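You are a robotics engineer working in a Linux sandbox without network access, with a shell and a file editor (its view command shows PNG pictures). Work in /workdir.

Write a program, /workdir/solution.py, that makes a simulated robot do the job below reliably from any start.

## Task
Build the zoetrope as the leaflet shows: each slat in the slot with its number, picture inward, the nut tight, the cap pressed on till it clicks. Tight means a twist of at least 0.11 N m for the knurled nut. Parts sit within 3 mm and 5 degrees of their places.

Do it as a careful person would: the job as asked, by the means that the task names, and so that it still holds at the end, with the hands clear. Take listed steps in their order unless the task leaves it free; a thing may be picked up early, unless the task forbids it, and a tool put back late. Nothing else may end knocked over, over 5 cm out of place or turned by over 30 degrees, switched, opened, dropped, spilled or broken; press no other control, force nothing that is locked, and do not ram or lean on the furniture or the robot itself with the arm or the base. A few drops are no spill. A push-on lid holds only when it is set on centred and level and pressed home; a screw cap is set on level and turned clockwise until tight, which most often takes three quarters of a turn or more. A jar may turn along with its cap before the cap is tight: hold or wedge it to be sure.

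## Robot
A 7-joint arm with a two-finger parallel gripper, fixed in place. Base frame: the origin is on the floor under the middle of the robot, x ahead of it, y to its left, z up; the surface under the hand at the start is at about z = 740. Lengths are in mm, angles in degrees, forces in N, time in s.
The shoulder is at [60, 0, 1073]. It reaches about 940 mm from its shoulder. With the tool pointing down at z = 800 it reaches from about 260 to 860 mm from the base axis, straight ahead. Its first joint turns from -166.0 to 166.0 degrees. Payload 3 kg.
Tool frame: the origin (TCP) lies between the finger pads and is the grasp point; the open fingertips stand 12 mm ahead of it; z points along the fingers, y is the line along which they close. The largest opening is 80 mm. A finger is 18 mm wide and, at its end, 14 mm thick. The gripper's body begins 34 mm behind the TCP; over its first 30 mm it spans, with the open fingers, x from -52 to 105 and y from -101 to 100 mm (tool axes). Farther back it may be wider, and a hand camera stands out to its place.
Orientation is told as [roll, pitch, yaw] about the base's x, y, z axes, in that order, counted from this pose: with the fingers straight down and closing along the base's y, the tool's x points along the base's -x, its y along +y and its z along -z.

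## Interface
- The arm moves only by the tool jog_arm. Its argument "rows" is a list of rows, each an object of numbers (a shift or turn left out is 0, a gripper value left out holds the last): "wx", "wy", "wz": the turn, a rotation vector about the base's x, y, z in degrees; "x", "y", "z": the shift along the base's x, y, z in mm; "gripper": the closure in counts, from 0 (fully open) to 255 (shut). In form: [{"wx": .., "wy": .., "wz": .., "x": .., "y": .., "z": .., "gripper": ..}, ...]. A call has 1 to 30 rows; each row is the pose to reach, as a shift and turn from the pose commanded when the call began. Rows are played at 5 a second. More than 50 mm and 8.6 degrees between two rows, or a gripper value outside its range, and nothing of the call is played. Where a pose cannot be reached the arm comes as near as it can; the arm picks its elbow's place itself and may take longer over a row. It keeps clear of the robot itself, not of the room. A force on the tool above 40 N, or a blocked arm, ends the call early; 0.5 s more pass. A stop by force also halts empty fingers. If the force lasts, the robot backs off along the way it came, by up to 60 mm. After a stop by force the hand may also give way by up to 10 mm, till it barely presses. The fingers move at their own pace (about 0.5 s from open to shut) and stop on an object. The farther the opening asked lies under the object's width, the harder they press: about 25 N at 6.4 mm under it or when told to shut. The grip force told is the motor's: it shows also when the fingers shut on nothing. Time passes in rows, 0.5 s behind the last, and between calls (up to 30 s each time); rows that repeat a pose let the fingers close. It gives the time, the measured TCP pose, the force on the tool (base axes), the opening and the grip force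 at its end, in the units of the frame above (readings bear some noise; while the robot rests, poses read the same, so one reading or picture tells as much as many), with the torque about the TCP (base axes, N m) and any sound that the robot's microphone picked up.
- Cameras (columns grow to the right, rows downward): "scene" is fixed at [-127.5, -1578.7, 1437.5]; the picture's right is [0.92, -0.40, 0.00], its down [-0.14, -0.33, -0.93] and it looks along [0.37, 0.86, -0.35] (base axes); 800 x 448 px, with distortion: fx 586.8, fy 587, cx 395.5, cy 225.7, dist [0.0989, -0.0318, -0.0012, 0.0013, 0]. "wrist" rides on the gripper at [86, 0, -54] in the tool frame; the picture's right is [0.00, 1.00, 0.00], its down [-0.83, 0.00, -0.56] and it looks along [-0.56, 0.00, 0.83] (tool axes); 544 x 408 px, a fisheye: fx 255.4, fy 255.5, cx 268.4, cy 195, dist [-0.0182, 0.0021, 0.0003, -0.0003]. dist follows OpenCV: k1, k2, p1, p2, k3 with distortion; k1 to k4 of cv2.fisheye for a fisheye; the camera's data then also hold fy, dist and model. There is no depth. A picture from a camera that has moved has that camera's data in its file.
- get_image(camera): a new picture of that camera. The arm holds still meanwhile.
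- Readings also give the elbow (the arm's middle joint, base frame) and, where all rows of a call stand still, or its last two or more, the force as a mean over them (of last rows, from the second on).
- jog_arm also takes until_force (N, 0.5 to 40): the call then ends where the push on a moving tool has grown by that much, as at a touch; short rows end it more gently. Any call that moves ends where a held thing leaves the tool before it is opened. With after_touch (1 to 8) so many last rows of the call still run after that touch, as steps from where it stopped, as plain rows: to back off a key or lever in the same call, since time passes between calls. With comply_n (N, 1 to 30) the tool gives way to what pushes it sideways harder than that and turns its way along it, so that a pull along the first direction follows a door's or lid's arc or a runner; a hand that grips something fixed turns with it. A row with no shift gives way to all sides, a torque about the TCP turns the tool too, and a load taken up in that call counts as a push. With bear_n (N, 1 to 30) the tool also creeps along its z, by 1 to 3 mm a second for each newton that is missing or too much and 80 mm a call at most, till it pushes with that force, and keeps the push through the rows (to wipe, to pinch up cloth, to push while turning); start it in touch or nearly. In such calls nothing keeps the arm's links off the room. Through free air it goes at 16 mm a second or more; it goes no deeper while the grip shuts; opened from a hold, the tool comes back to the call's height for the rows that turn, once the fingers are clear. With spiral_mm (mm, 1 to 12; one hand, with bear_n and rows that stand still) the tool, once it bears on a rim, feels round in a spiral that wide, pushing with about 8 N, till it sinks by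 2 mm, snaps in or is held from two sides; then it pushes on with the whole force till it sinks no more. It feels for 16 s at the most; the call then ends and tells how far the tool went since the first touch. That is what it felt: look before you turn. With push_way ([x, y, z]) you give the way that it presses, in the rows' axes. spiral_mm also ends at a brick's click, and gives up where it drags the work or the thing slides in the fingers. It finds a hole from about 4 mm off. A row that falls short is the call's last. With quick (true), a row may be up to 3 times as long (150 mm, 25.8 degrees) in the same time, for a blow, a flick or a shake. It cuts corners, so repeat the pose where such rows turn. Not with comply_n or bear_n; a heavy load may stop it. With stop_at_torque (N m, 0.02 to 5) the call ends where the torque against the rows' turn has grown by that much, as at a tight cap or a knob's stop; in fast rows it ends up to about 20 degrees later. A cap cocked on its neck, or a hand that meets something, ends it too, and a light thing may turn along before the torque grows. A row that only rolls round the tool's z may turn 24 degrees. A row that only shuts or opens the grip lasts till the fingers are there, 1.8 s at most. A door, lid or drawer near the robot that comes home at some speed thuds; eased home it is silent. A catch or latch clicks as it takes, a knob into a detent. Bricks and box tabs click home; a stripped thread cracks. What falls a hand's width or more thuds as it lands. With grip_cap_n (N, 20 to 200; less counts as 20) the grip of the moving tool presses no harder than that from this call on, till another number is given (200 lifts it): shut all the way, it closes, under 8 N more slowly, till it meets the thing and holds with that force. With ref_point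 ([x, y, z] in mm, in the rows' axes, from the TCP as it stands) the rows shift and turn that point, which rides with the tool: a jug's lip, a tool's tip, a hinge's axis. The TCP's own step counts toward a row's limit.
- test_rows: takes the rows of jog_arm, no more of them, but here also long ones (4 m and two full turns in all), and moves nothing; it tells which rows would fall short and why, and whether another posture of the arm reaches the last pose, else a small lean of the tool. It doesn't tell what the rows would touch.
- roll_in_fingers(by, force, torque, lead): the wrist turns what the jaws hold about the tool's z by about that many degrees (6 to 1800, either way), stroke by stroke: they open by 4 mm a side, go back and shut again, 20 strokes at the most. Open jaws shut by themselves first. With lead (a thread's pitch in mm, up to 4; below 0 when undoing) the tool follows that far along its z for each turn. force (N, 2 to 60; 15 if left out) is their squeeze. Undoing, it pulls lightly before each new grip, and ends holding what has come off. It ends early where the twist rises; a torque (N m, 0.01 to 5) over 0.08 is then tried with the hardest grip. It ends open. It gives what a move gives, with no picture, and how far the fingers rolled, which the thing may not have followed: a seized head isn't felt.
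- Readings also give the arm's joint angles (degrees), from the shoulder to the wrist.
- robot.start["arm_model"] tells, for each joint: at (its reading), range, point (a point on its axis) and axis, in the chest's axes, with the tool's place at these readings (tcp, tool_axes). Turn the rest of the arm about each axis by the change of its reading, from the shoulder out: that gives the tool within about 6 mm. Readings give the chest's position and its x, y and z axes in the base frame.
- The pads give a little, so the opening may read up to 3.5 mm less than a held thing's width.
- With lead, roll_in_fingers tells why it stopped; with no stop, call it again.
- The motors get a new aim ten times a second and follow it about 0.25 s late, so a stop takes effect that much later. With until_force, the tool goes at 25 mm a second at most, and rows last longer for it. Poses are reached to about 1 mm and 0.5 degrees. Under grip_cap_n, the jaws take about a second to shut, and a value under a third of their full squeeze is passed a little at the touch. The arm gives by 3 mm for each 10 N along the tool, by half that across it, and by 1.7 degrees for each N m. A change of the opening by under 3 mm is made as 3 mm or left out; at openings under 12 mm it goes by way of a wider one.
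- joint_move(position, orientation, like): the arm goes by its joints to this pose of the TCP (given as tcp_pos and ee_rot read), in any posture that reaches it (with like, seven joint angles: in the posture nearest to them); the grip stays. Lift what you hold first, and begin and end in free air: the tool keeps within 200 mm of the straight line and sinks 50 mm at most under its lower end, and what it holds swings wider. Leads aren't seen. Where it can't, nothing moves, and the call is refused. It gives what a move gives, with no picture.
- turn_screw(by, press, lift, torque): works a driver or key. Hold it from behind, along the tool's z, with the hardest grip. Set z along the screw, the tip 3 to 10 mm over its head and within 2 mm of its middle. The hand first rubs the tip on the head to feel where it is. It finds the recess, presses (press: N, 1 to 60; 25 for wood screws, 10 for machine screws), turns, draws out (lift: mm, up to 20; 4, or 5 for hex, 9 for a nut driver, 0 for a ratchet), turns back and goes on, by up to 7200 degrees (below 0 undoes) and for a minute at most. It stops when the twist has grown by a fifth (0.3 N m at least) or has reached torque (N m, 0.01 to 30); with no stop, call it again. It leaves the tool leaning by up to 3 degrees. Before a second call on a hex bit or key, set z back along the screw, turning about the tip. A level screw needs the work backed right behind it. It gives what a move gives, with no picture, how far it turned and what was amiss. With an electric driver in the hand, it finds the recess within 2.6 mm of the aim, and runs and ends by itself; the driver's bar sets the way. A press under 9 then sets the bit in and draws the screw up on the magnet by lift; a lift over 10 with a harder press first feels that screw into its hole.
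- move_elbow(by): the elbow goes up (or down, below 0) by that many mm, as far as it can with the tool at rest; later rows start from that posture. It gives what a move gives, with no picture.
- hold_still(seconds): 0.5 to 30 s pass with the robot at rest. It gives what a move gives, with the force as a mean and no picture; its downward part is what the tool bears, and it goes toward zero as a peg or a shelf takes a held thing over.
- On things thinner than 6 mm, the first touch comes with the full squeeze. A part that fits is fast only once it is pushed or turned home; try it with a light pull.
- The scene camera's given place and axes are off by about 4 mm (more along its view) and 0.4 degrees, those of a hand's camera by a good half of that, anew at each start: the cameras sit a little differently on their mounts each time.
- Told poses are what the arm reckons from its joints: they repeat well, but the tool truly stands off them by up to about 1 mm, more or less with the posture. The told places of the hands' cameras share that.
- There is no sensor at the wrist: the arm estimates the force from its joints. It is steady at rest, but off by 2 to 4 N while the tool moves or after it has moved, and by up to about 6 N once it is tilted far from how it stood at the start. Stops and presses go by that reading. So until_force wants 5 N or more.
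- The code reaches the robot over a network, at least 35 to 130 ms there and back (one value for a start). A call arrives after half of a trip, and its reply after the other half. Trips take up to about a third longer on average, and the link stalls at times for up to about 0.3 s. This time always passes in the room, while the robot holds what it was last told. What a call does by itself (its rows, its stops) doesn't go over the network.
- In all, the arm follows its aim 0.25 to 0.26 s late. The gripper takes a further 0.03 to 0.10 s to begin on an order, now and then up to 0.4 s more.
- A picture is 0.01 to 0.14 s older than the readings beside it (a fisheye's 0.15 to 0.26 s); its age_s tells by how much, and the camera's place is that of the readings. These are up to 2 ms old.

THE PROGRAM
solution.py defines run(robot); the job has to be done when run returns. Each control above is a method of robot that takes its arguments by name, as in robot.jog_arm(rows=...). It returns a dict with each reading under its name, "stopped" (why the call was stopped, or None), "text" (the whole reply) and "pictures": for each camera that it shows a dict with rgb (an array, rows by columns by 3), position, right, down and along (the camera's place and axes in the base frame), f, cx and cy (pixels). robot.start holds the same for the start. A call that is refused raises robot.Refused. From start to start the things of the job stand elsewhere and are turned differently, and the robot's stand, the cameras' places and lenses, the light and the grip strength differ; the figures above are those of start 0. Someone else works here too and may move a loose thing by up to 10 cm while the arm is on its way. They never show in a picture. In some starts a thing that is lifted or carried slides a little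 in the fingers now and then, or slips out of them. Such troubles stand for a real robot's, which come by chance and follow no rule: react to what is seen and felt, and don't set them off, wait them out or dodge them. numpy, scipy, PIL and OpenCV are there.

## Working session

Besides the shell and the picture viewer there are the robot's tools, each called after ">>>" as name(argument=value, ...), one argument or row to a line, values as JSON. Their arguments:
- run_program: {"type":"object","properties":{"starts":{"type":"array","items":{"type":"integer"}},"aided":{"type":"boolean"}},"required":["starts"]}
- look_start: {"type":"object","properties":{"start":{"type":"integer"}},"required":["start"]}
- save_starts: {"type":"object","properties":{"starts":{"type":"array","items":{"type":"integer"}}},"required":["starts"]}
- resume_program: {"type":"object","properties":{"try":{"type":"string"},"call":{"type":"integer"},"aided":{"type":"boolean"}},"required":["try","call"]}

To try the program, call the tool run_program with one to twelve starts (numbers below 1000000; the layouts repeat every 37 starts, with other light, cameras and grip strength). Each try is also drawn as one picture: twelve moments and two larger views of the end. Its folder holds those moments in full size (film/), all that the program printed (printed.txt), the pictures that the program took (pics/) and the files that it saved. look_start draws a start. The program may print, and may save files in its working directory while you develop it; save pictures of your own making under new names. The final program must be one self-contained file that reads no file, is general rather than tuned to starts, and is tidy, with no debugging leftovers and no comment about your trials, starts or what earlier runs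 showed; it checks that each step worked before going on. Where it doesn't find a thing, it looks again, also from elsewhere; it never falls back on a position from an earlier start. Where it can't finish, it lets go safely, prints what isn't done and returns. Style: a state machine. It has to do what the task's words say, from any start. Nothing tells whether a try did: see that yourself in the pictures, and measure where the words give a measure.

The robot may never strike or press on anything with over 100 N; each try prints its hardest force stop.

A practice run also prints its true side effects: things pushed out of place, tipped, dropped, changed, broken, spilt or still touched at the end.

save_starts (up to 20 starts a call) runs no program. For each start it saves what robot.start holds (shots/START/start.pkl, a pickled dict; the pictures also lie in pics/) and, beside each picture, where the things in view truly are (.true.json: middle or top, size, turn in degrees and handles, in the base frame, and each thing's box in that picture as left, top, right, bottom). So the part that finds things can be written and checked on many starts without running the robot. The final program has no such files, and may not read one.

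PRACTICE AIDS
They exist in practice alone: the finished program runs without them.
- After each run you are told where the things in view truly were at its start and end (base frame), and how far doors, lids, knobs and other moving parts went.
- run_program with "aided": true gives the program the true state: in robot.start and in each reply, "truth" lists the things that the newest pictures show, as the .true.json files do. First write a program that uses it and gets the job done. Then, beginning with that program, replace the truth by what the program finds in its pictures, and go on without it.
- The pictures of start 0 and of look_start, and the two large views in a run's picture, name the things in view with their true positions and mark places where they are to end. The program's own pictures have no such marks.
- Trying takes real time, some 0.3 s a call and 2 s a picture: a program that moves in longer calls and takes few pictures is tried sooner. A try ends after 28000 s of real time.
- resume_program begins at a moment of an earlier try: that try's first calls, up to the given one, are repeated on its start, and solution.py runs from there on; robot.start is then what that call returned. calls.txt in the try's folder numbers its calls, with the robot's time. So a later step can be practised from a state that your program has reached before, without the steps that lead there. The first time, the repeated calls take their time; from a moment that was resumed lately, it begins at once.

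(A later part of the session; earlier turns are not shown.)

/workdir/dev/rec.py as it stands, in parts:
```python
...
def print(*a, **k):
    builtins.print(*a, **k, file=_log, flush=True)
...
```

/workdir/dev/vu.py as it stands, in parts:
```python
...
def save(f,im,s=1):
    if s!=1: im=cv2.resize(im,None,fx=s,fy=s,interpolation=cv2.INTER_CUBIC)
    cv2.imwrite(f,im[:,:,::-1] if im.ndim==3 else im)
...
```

View /tmp/end0.png

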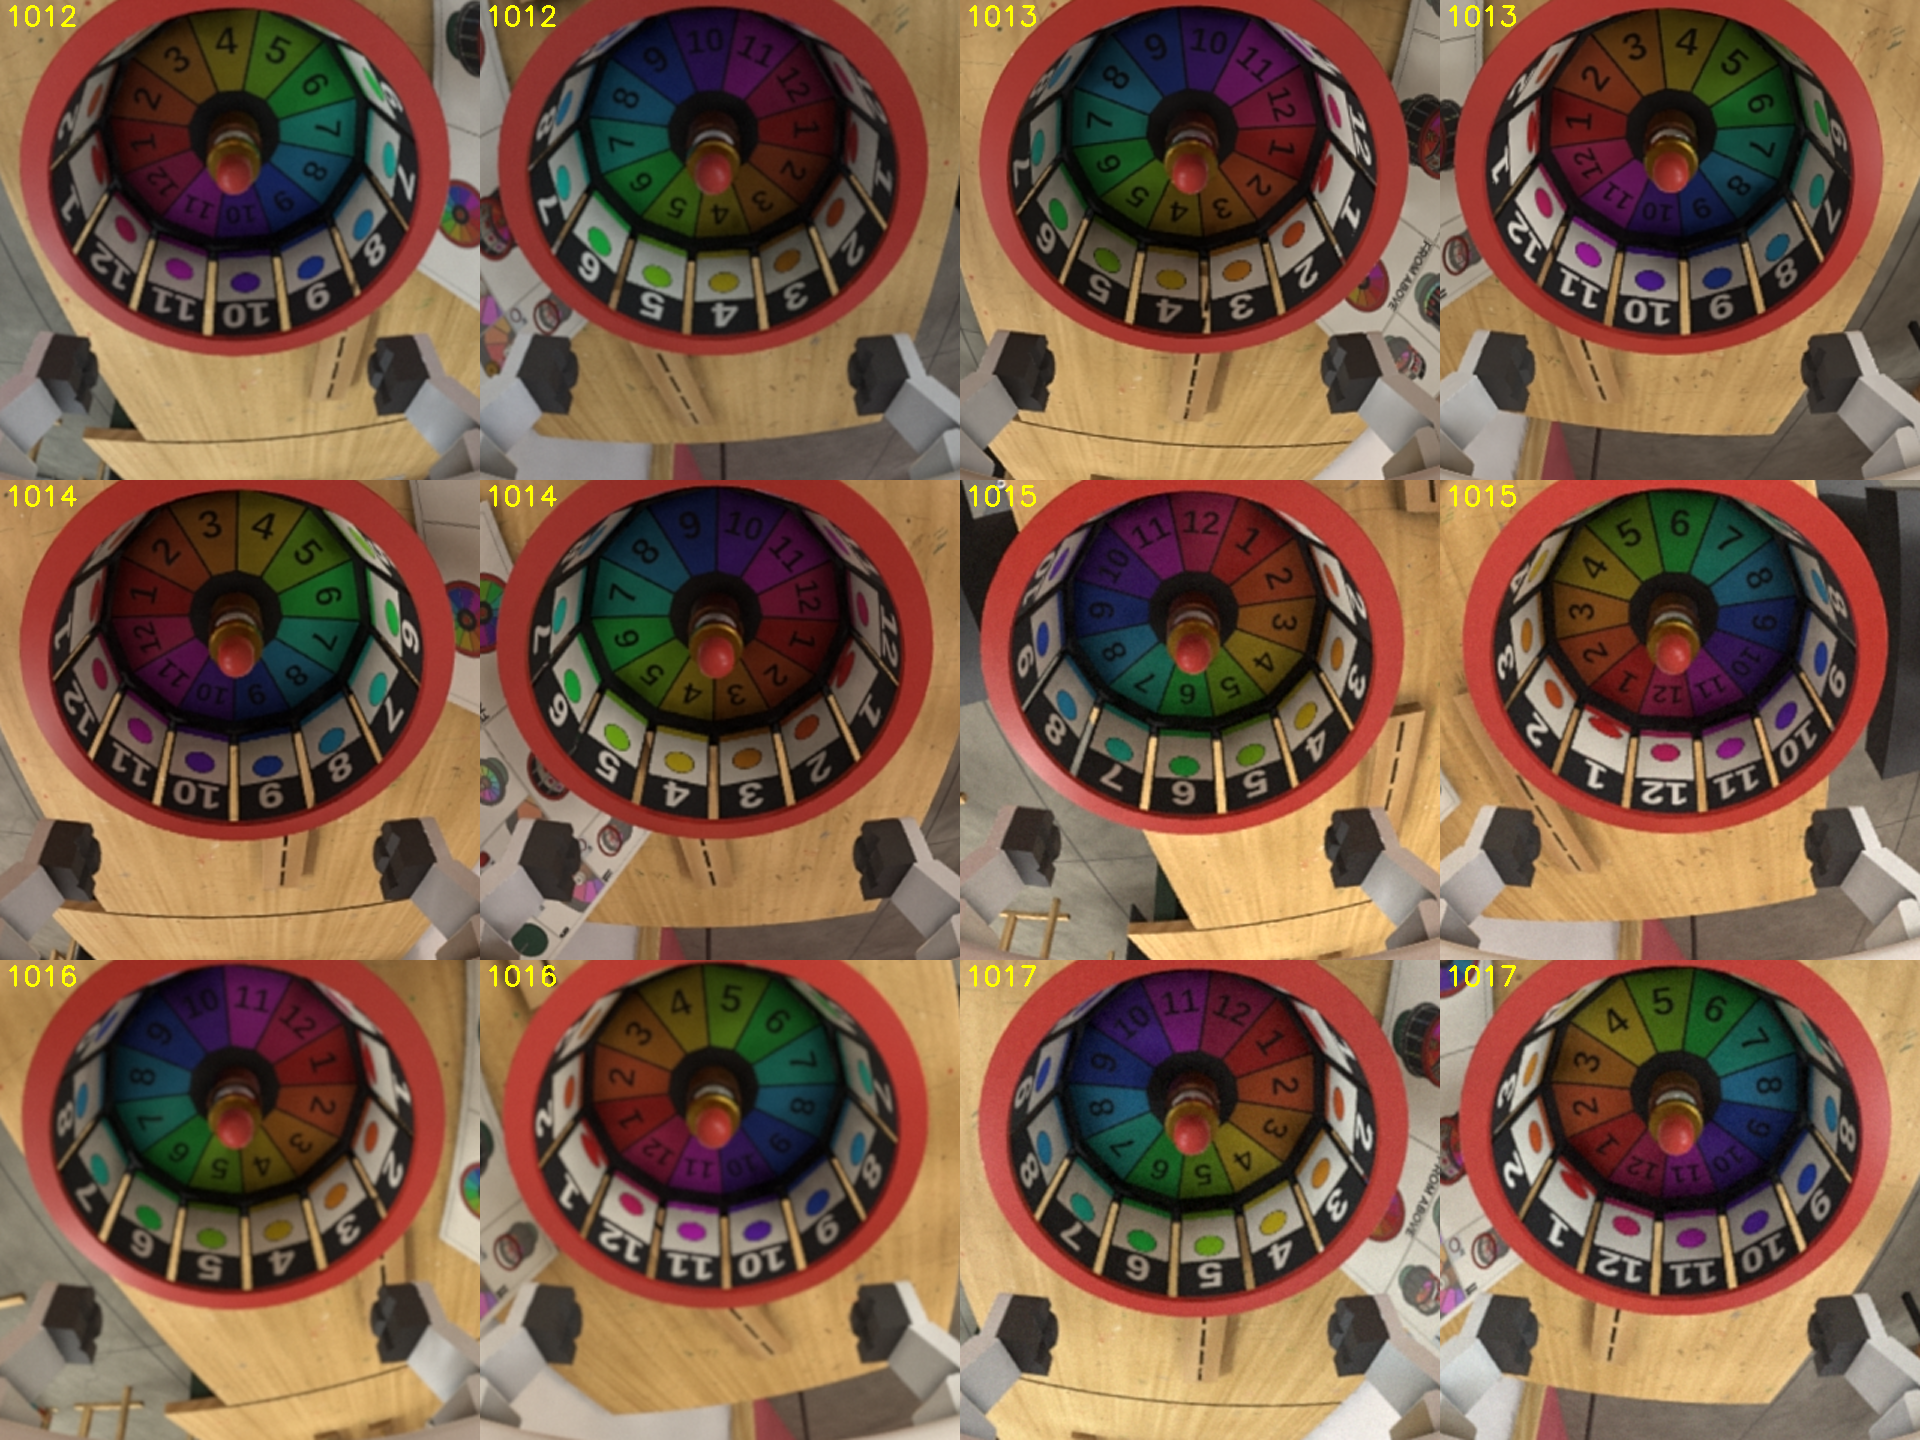

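View /tmp/end1.png

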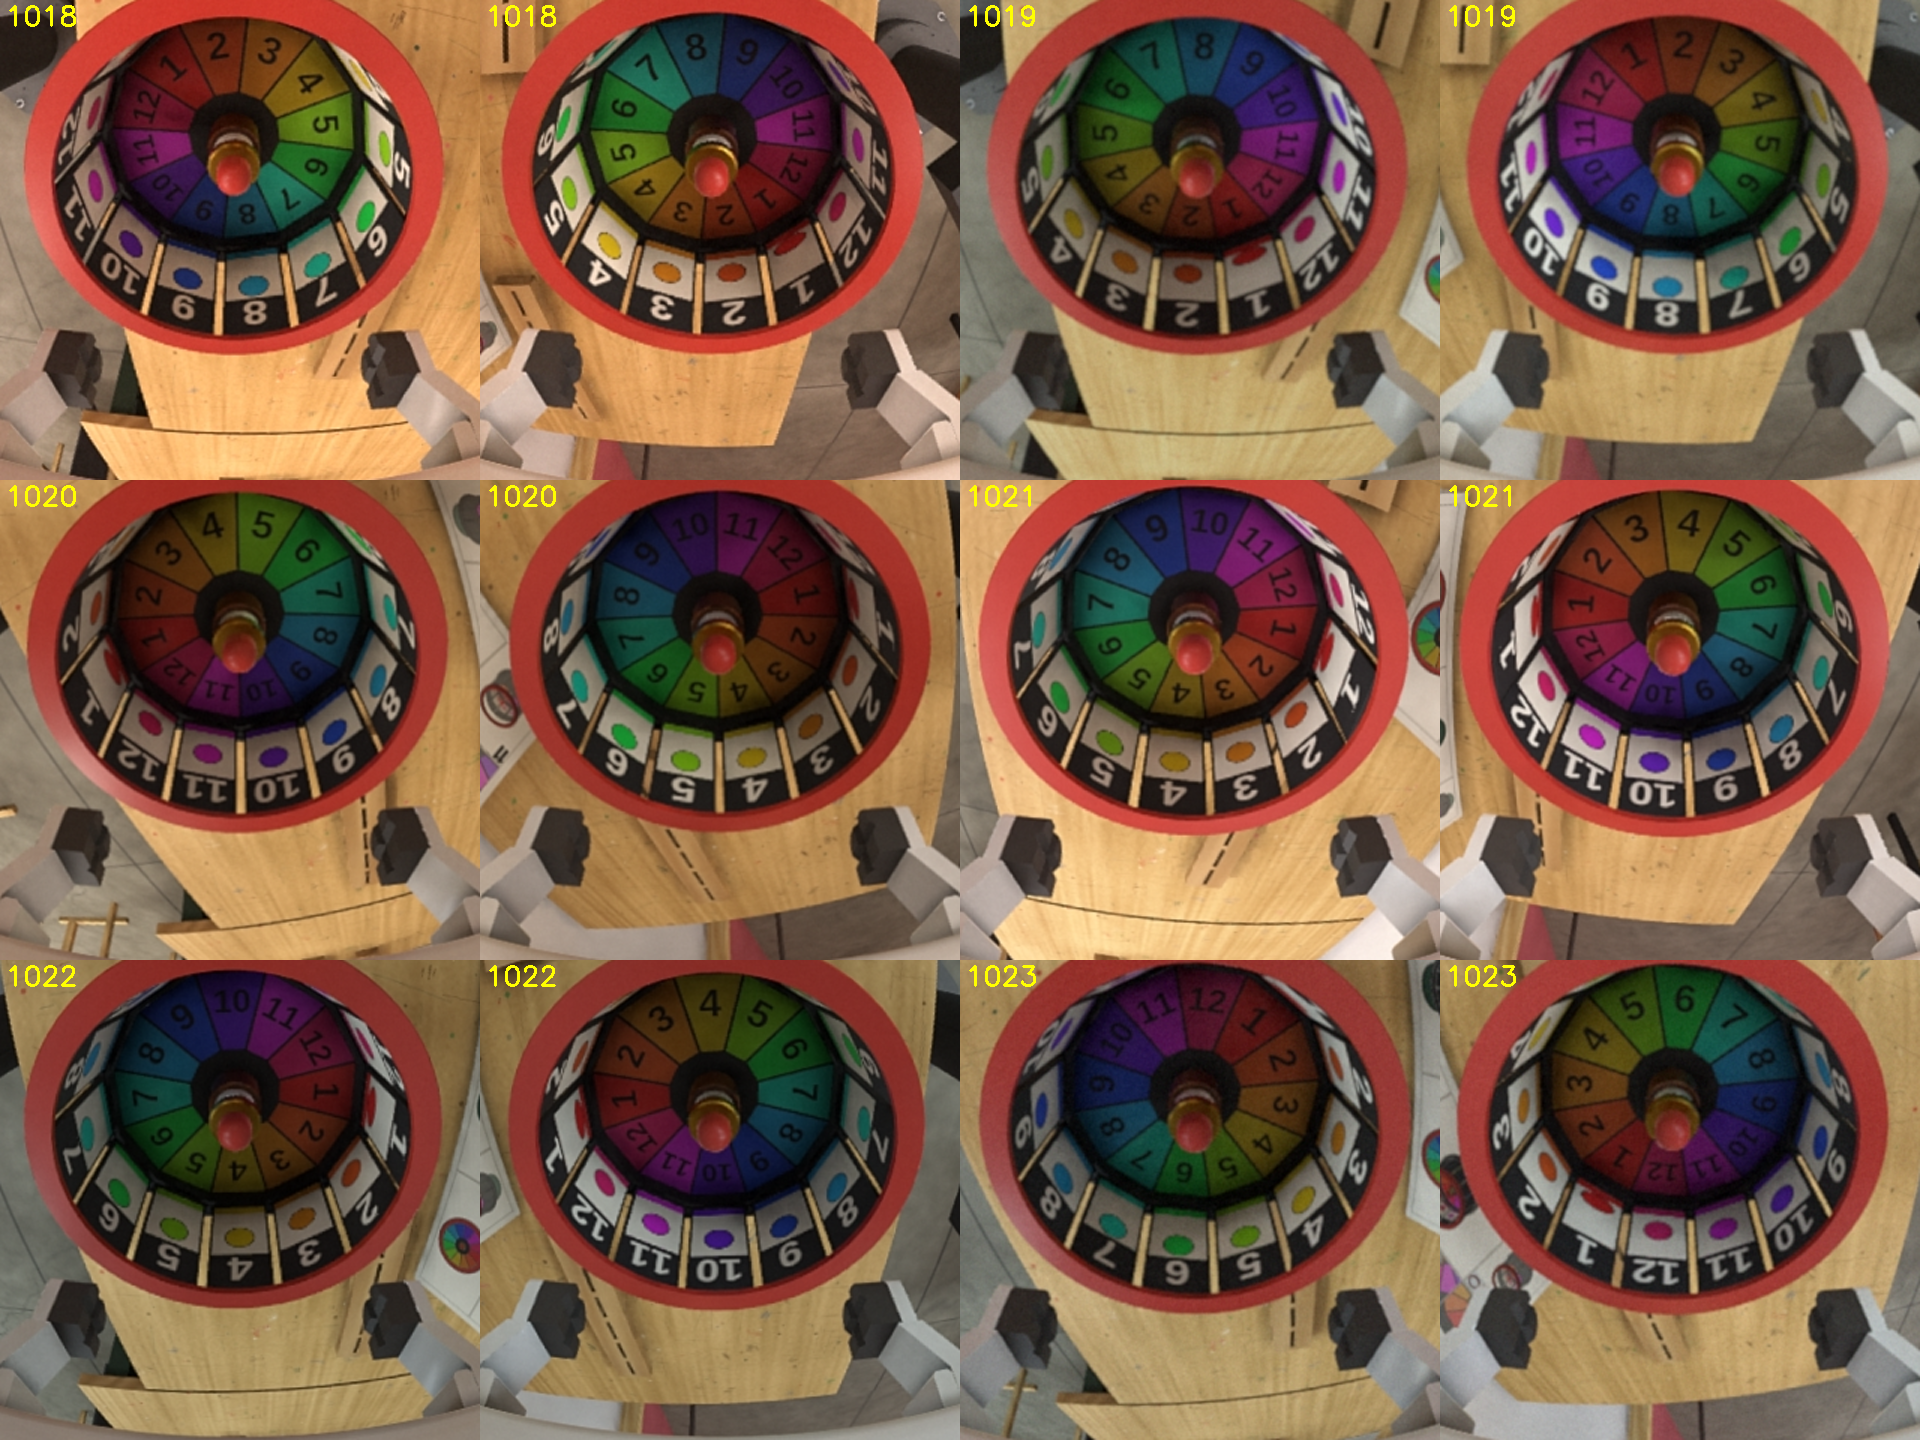

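```bash
cd /workdir; python - <<'EOF'
import glob,numpy as np,cv2,re
from PIL import Image
rows=[]
for s in range(1012,1024):
    L=[l.split() for l in open(f'runs/074_start{s}/calls.txt')]
    t=[float(l[1]) for l in L]; n=[l[3] for l in L]
    rec=[i for i in range(1,len(L)) if n[i]=='hold_still' and t[i]-t[i-1]>1.45 and n[i+1]!='get_image']
    looks=[i for i in range(len(L)) if n[i]=='get_image']
    fs=sorted(glob.glob(f'runs/074_start{s}/pics/*_wrist.png'),key=lambda f:int(f.split('/')[-1].split('_')[0]))[1:]
    print(s,len(looks),len(fs),'rolls',[round(t[i]) for i in range(len(L)) if n[i]=='roll_in_fingers'],[(i+1,t[i],round(t[i]-t[i-1],1),n[i+1]) for i in rec])
    for i in rec:
        k=sum(j<i for j in looks); ims=[]
        for f in (fs[k-1],fs[min(k,len(fs)-1)],fs[min(k+4,len(fs)-1)]):
            im=cv2.resize(np.array(Image.open(f).convert('RGB')),(320,240),interpolation=cv2.INTER_AREA); ims.append(im)
        cv2.putText(ims[0],'%d t=%d'%(s,t[i]),(5,20),0,.6,(255,255,0),2); rows.append(np.hstack(ims))
if len(rows)%2: rows.append(0*rows[0])
print(len(rows))
Image.fromarray(np.vstack([np.hstack(rows[i:i+2]) for i in range(0,len(rows),2)])).save('/tmp/rec.png')
EOF
```

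```text
1012 89 89 rolls [321, 373, 432] []
1013 100 100 rolls [437, 486, 542] []
1014 91 91 rolls [327, 376, 434] [(254, 507.2, 2.1, 'jog_arm')]
1015 145 145 rolls [358, 408, 465] [(494, 820.0, 2.1, 'jog_arm')]
1016 98 98 rolls [323, 372, 431] [(406, 698.1, 2.1, 'jog_arm')]
1017 84 84 rolls [328, 378, 433] []
1018 102 102 rolls [453, 501, 558] [(92, 128.4, 2.0, 'jog_arm')]
1019 91 91 rolls [341, 391, 449] []
1020 87 87 rolls [306, 351, 407] []
1021 95 95 rolls [321, 371, 421, 441] [(665, 1065.0, 2.1, 'jog_arm')]
1022 99 99 rolls [404, 451, 506] []
1023 107 107 rolls [420, 469, 518, 538] [(583, 931.6, 2.0, 'jog_arm')]
6
```

View /tmp/rec.png

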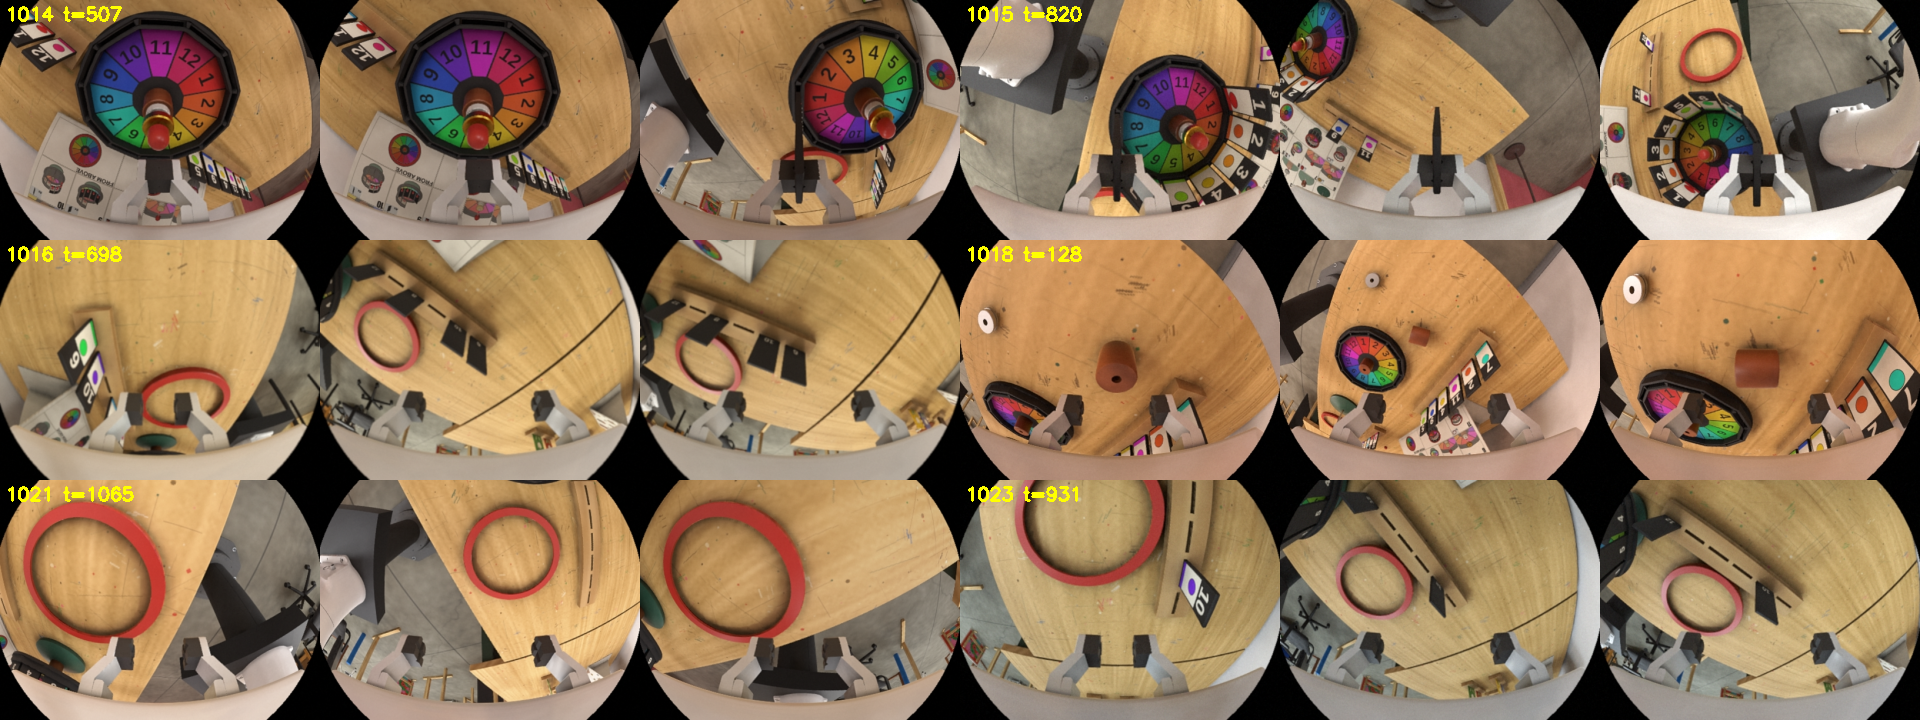

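View /workdir/runs/074_start1015/film.png

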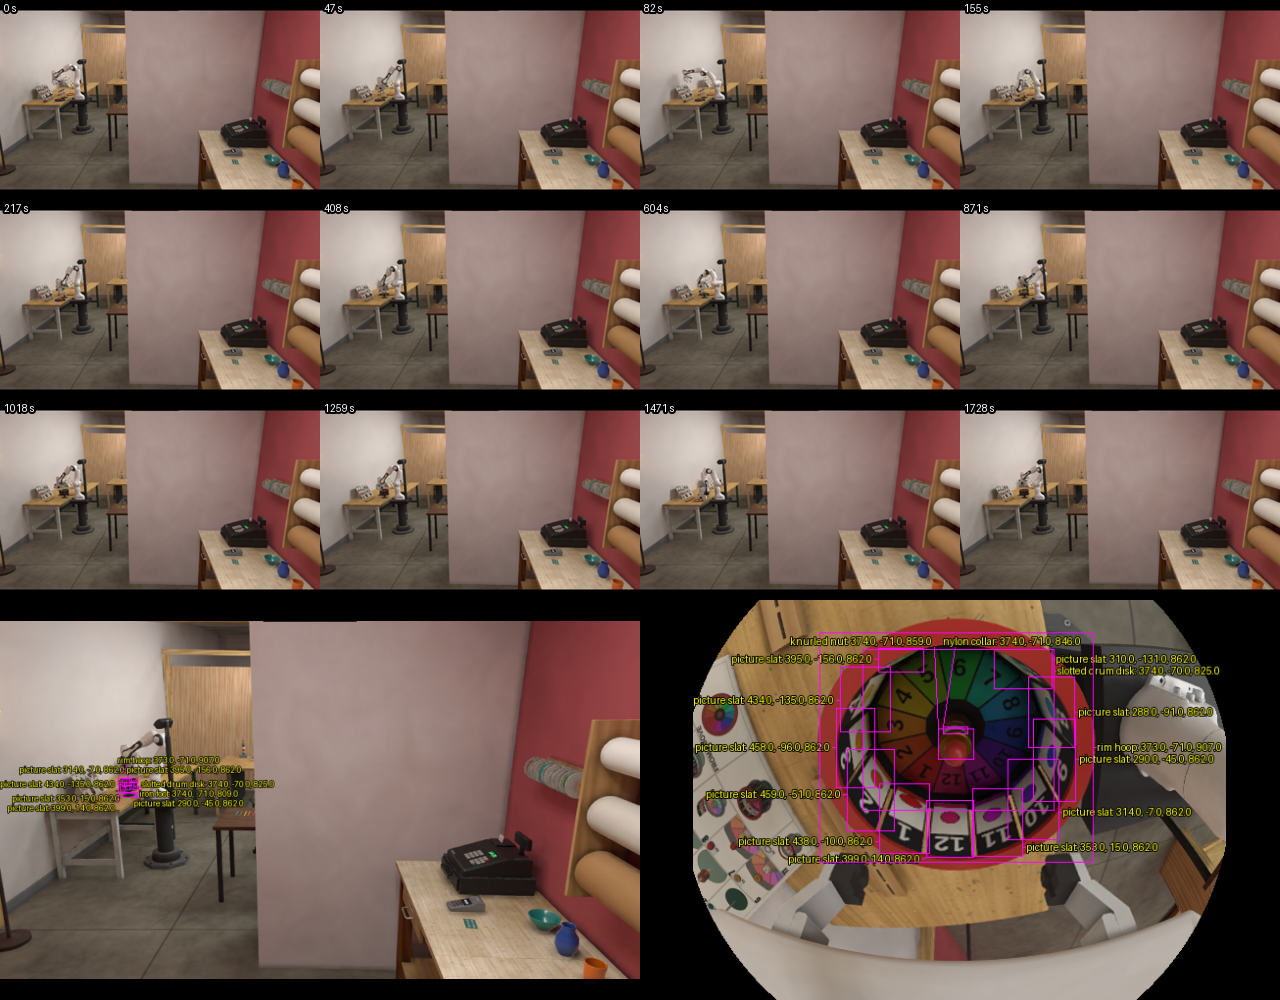

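```bash
cd /workdir && wc -l solution.py && cat src_074/*.py | cmp - solution.py && echo "same as the tested build" && python3 -m py_compile solution.py && echo compiles && grep -nE "open\(|pickle|truth|imwrite|\.save\(|np\.load|imread" solution.py | head; ls -d */ | tail -30
```

```text
2844 solution.py
same as the tested build
compiles
__pycache__/
data/
dev/
pics/
runs/
shots/
src/
src_039/
src_044/
src_052/
src_053/
src_057/
src_059/
src_064/
src_071/
src_074/
src_old/
start0/
tmp/
```

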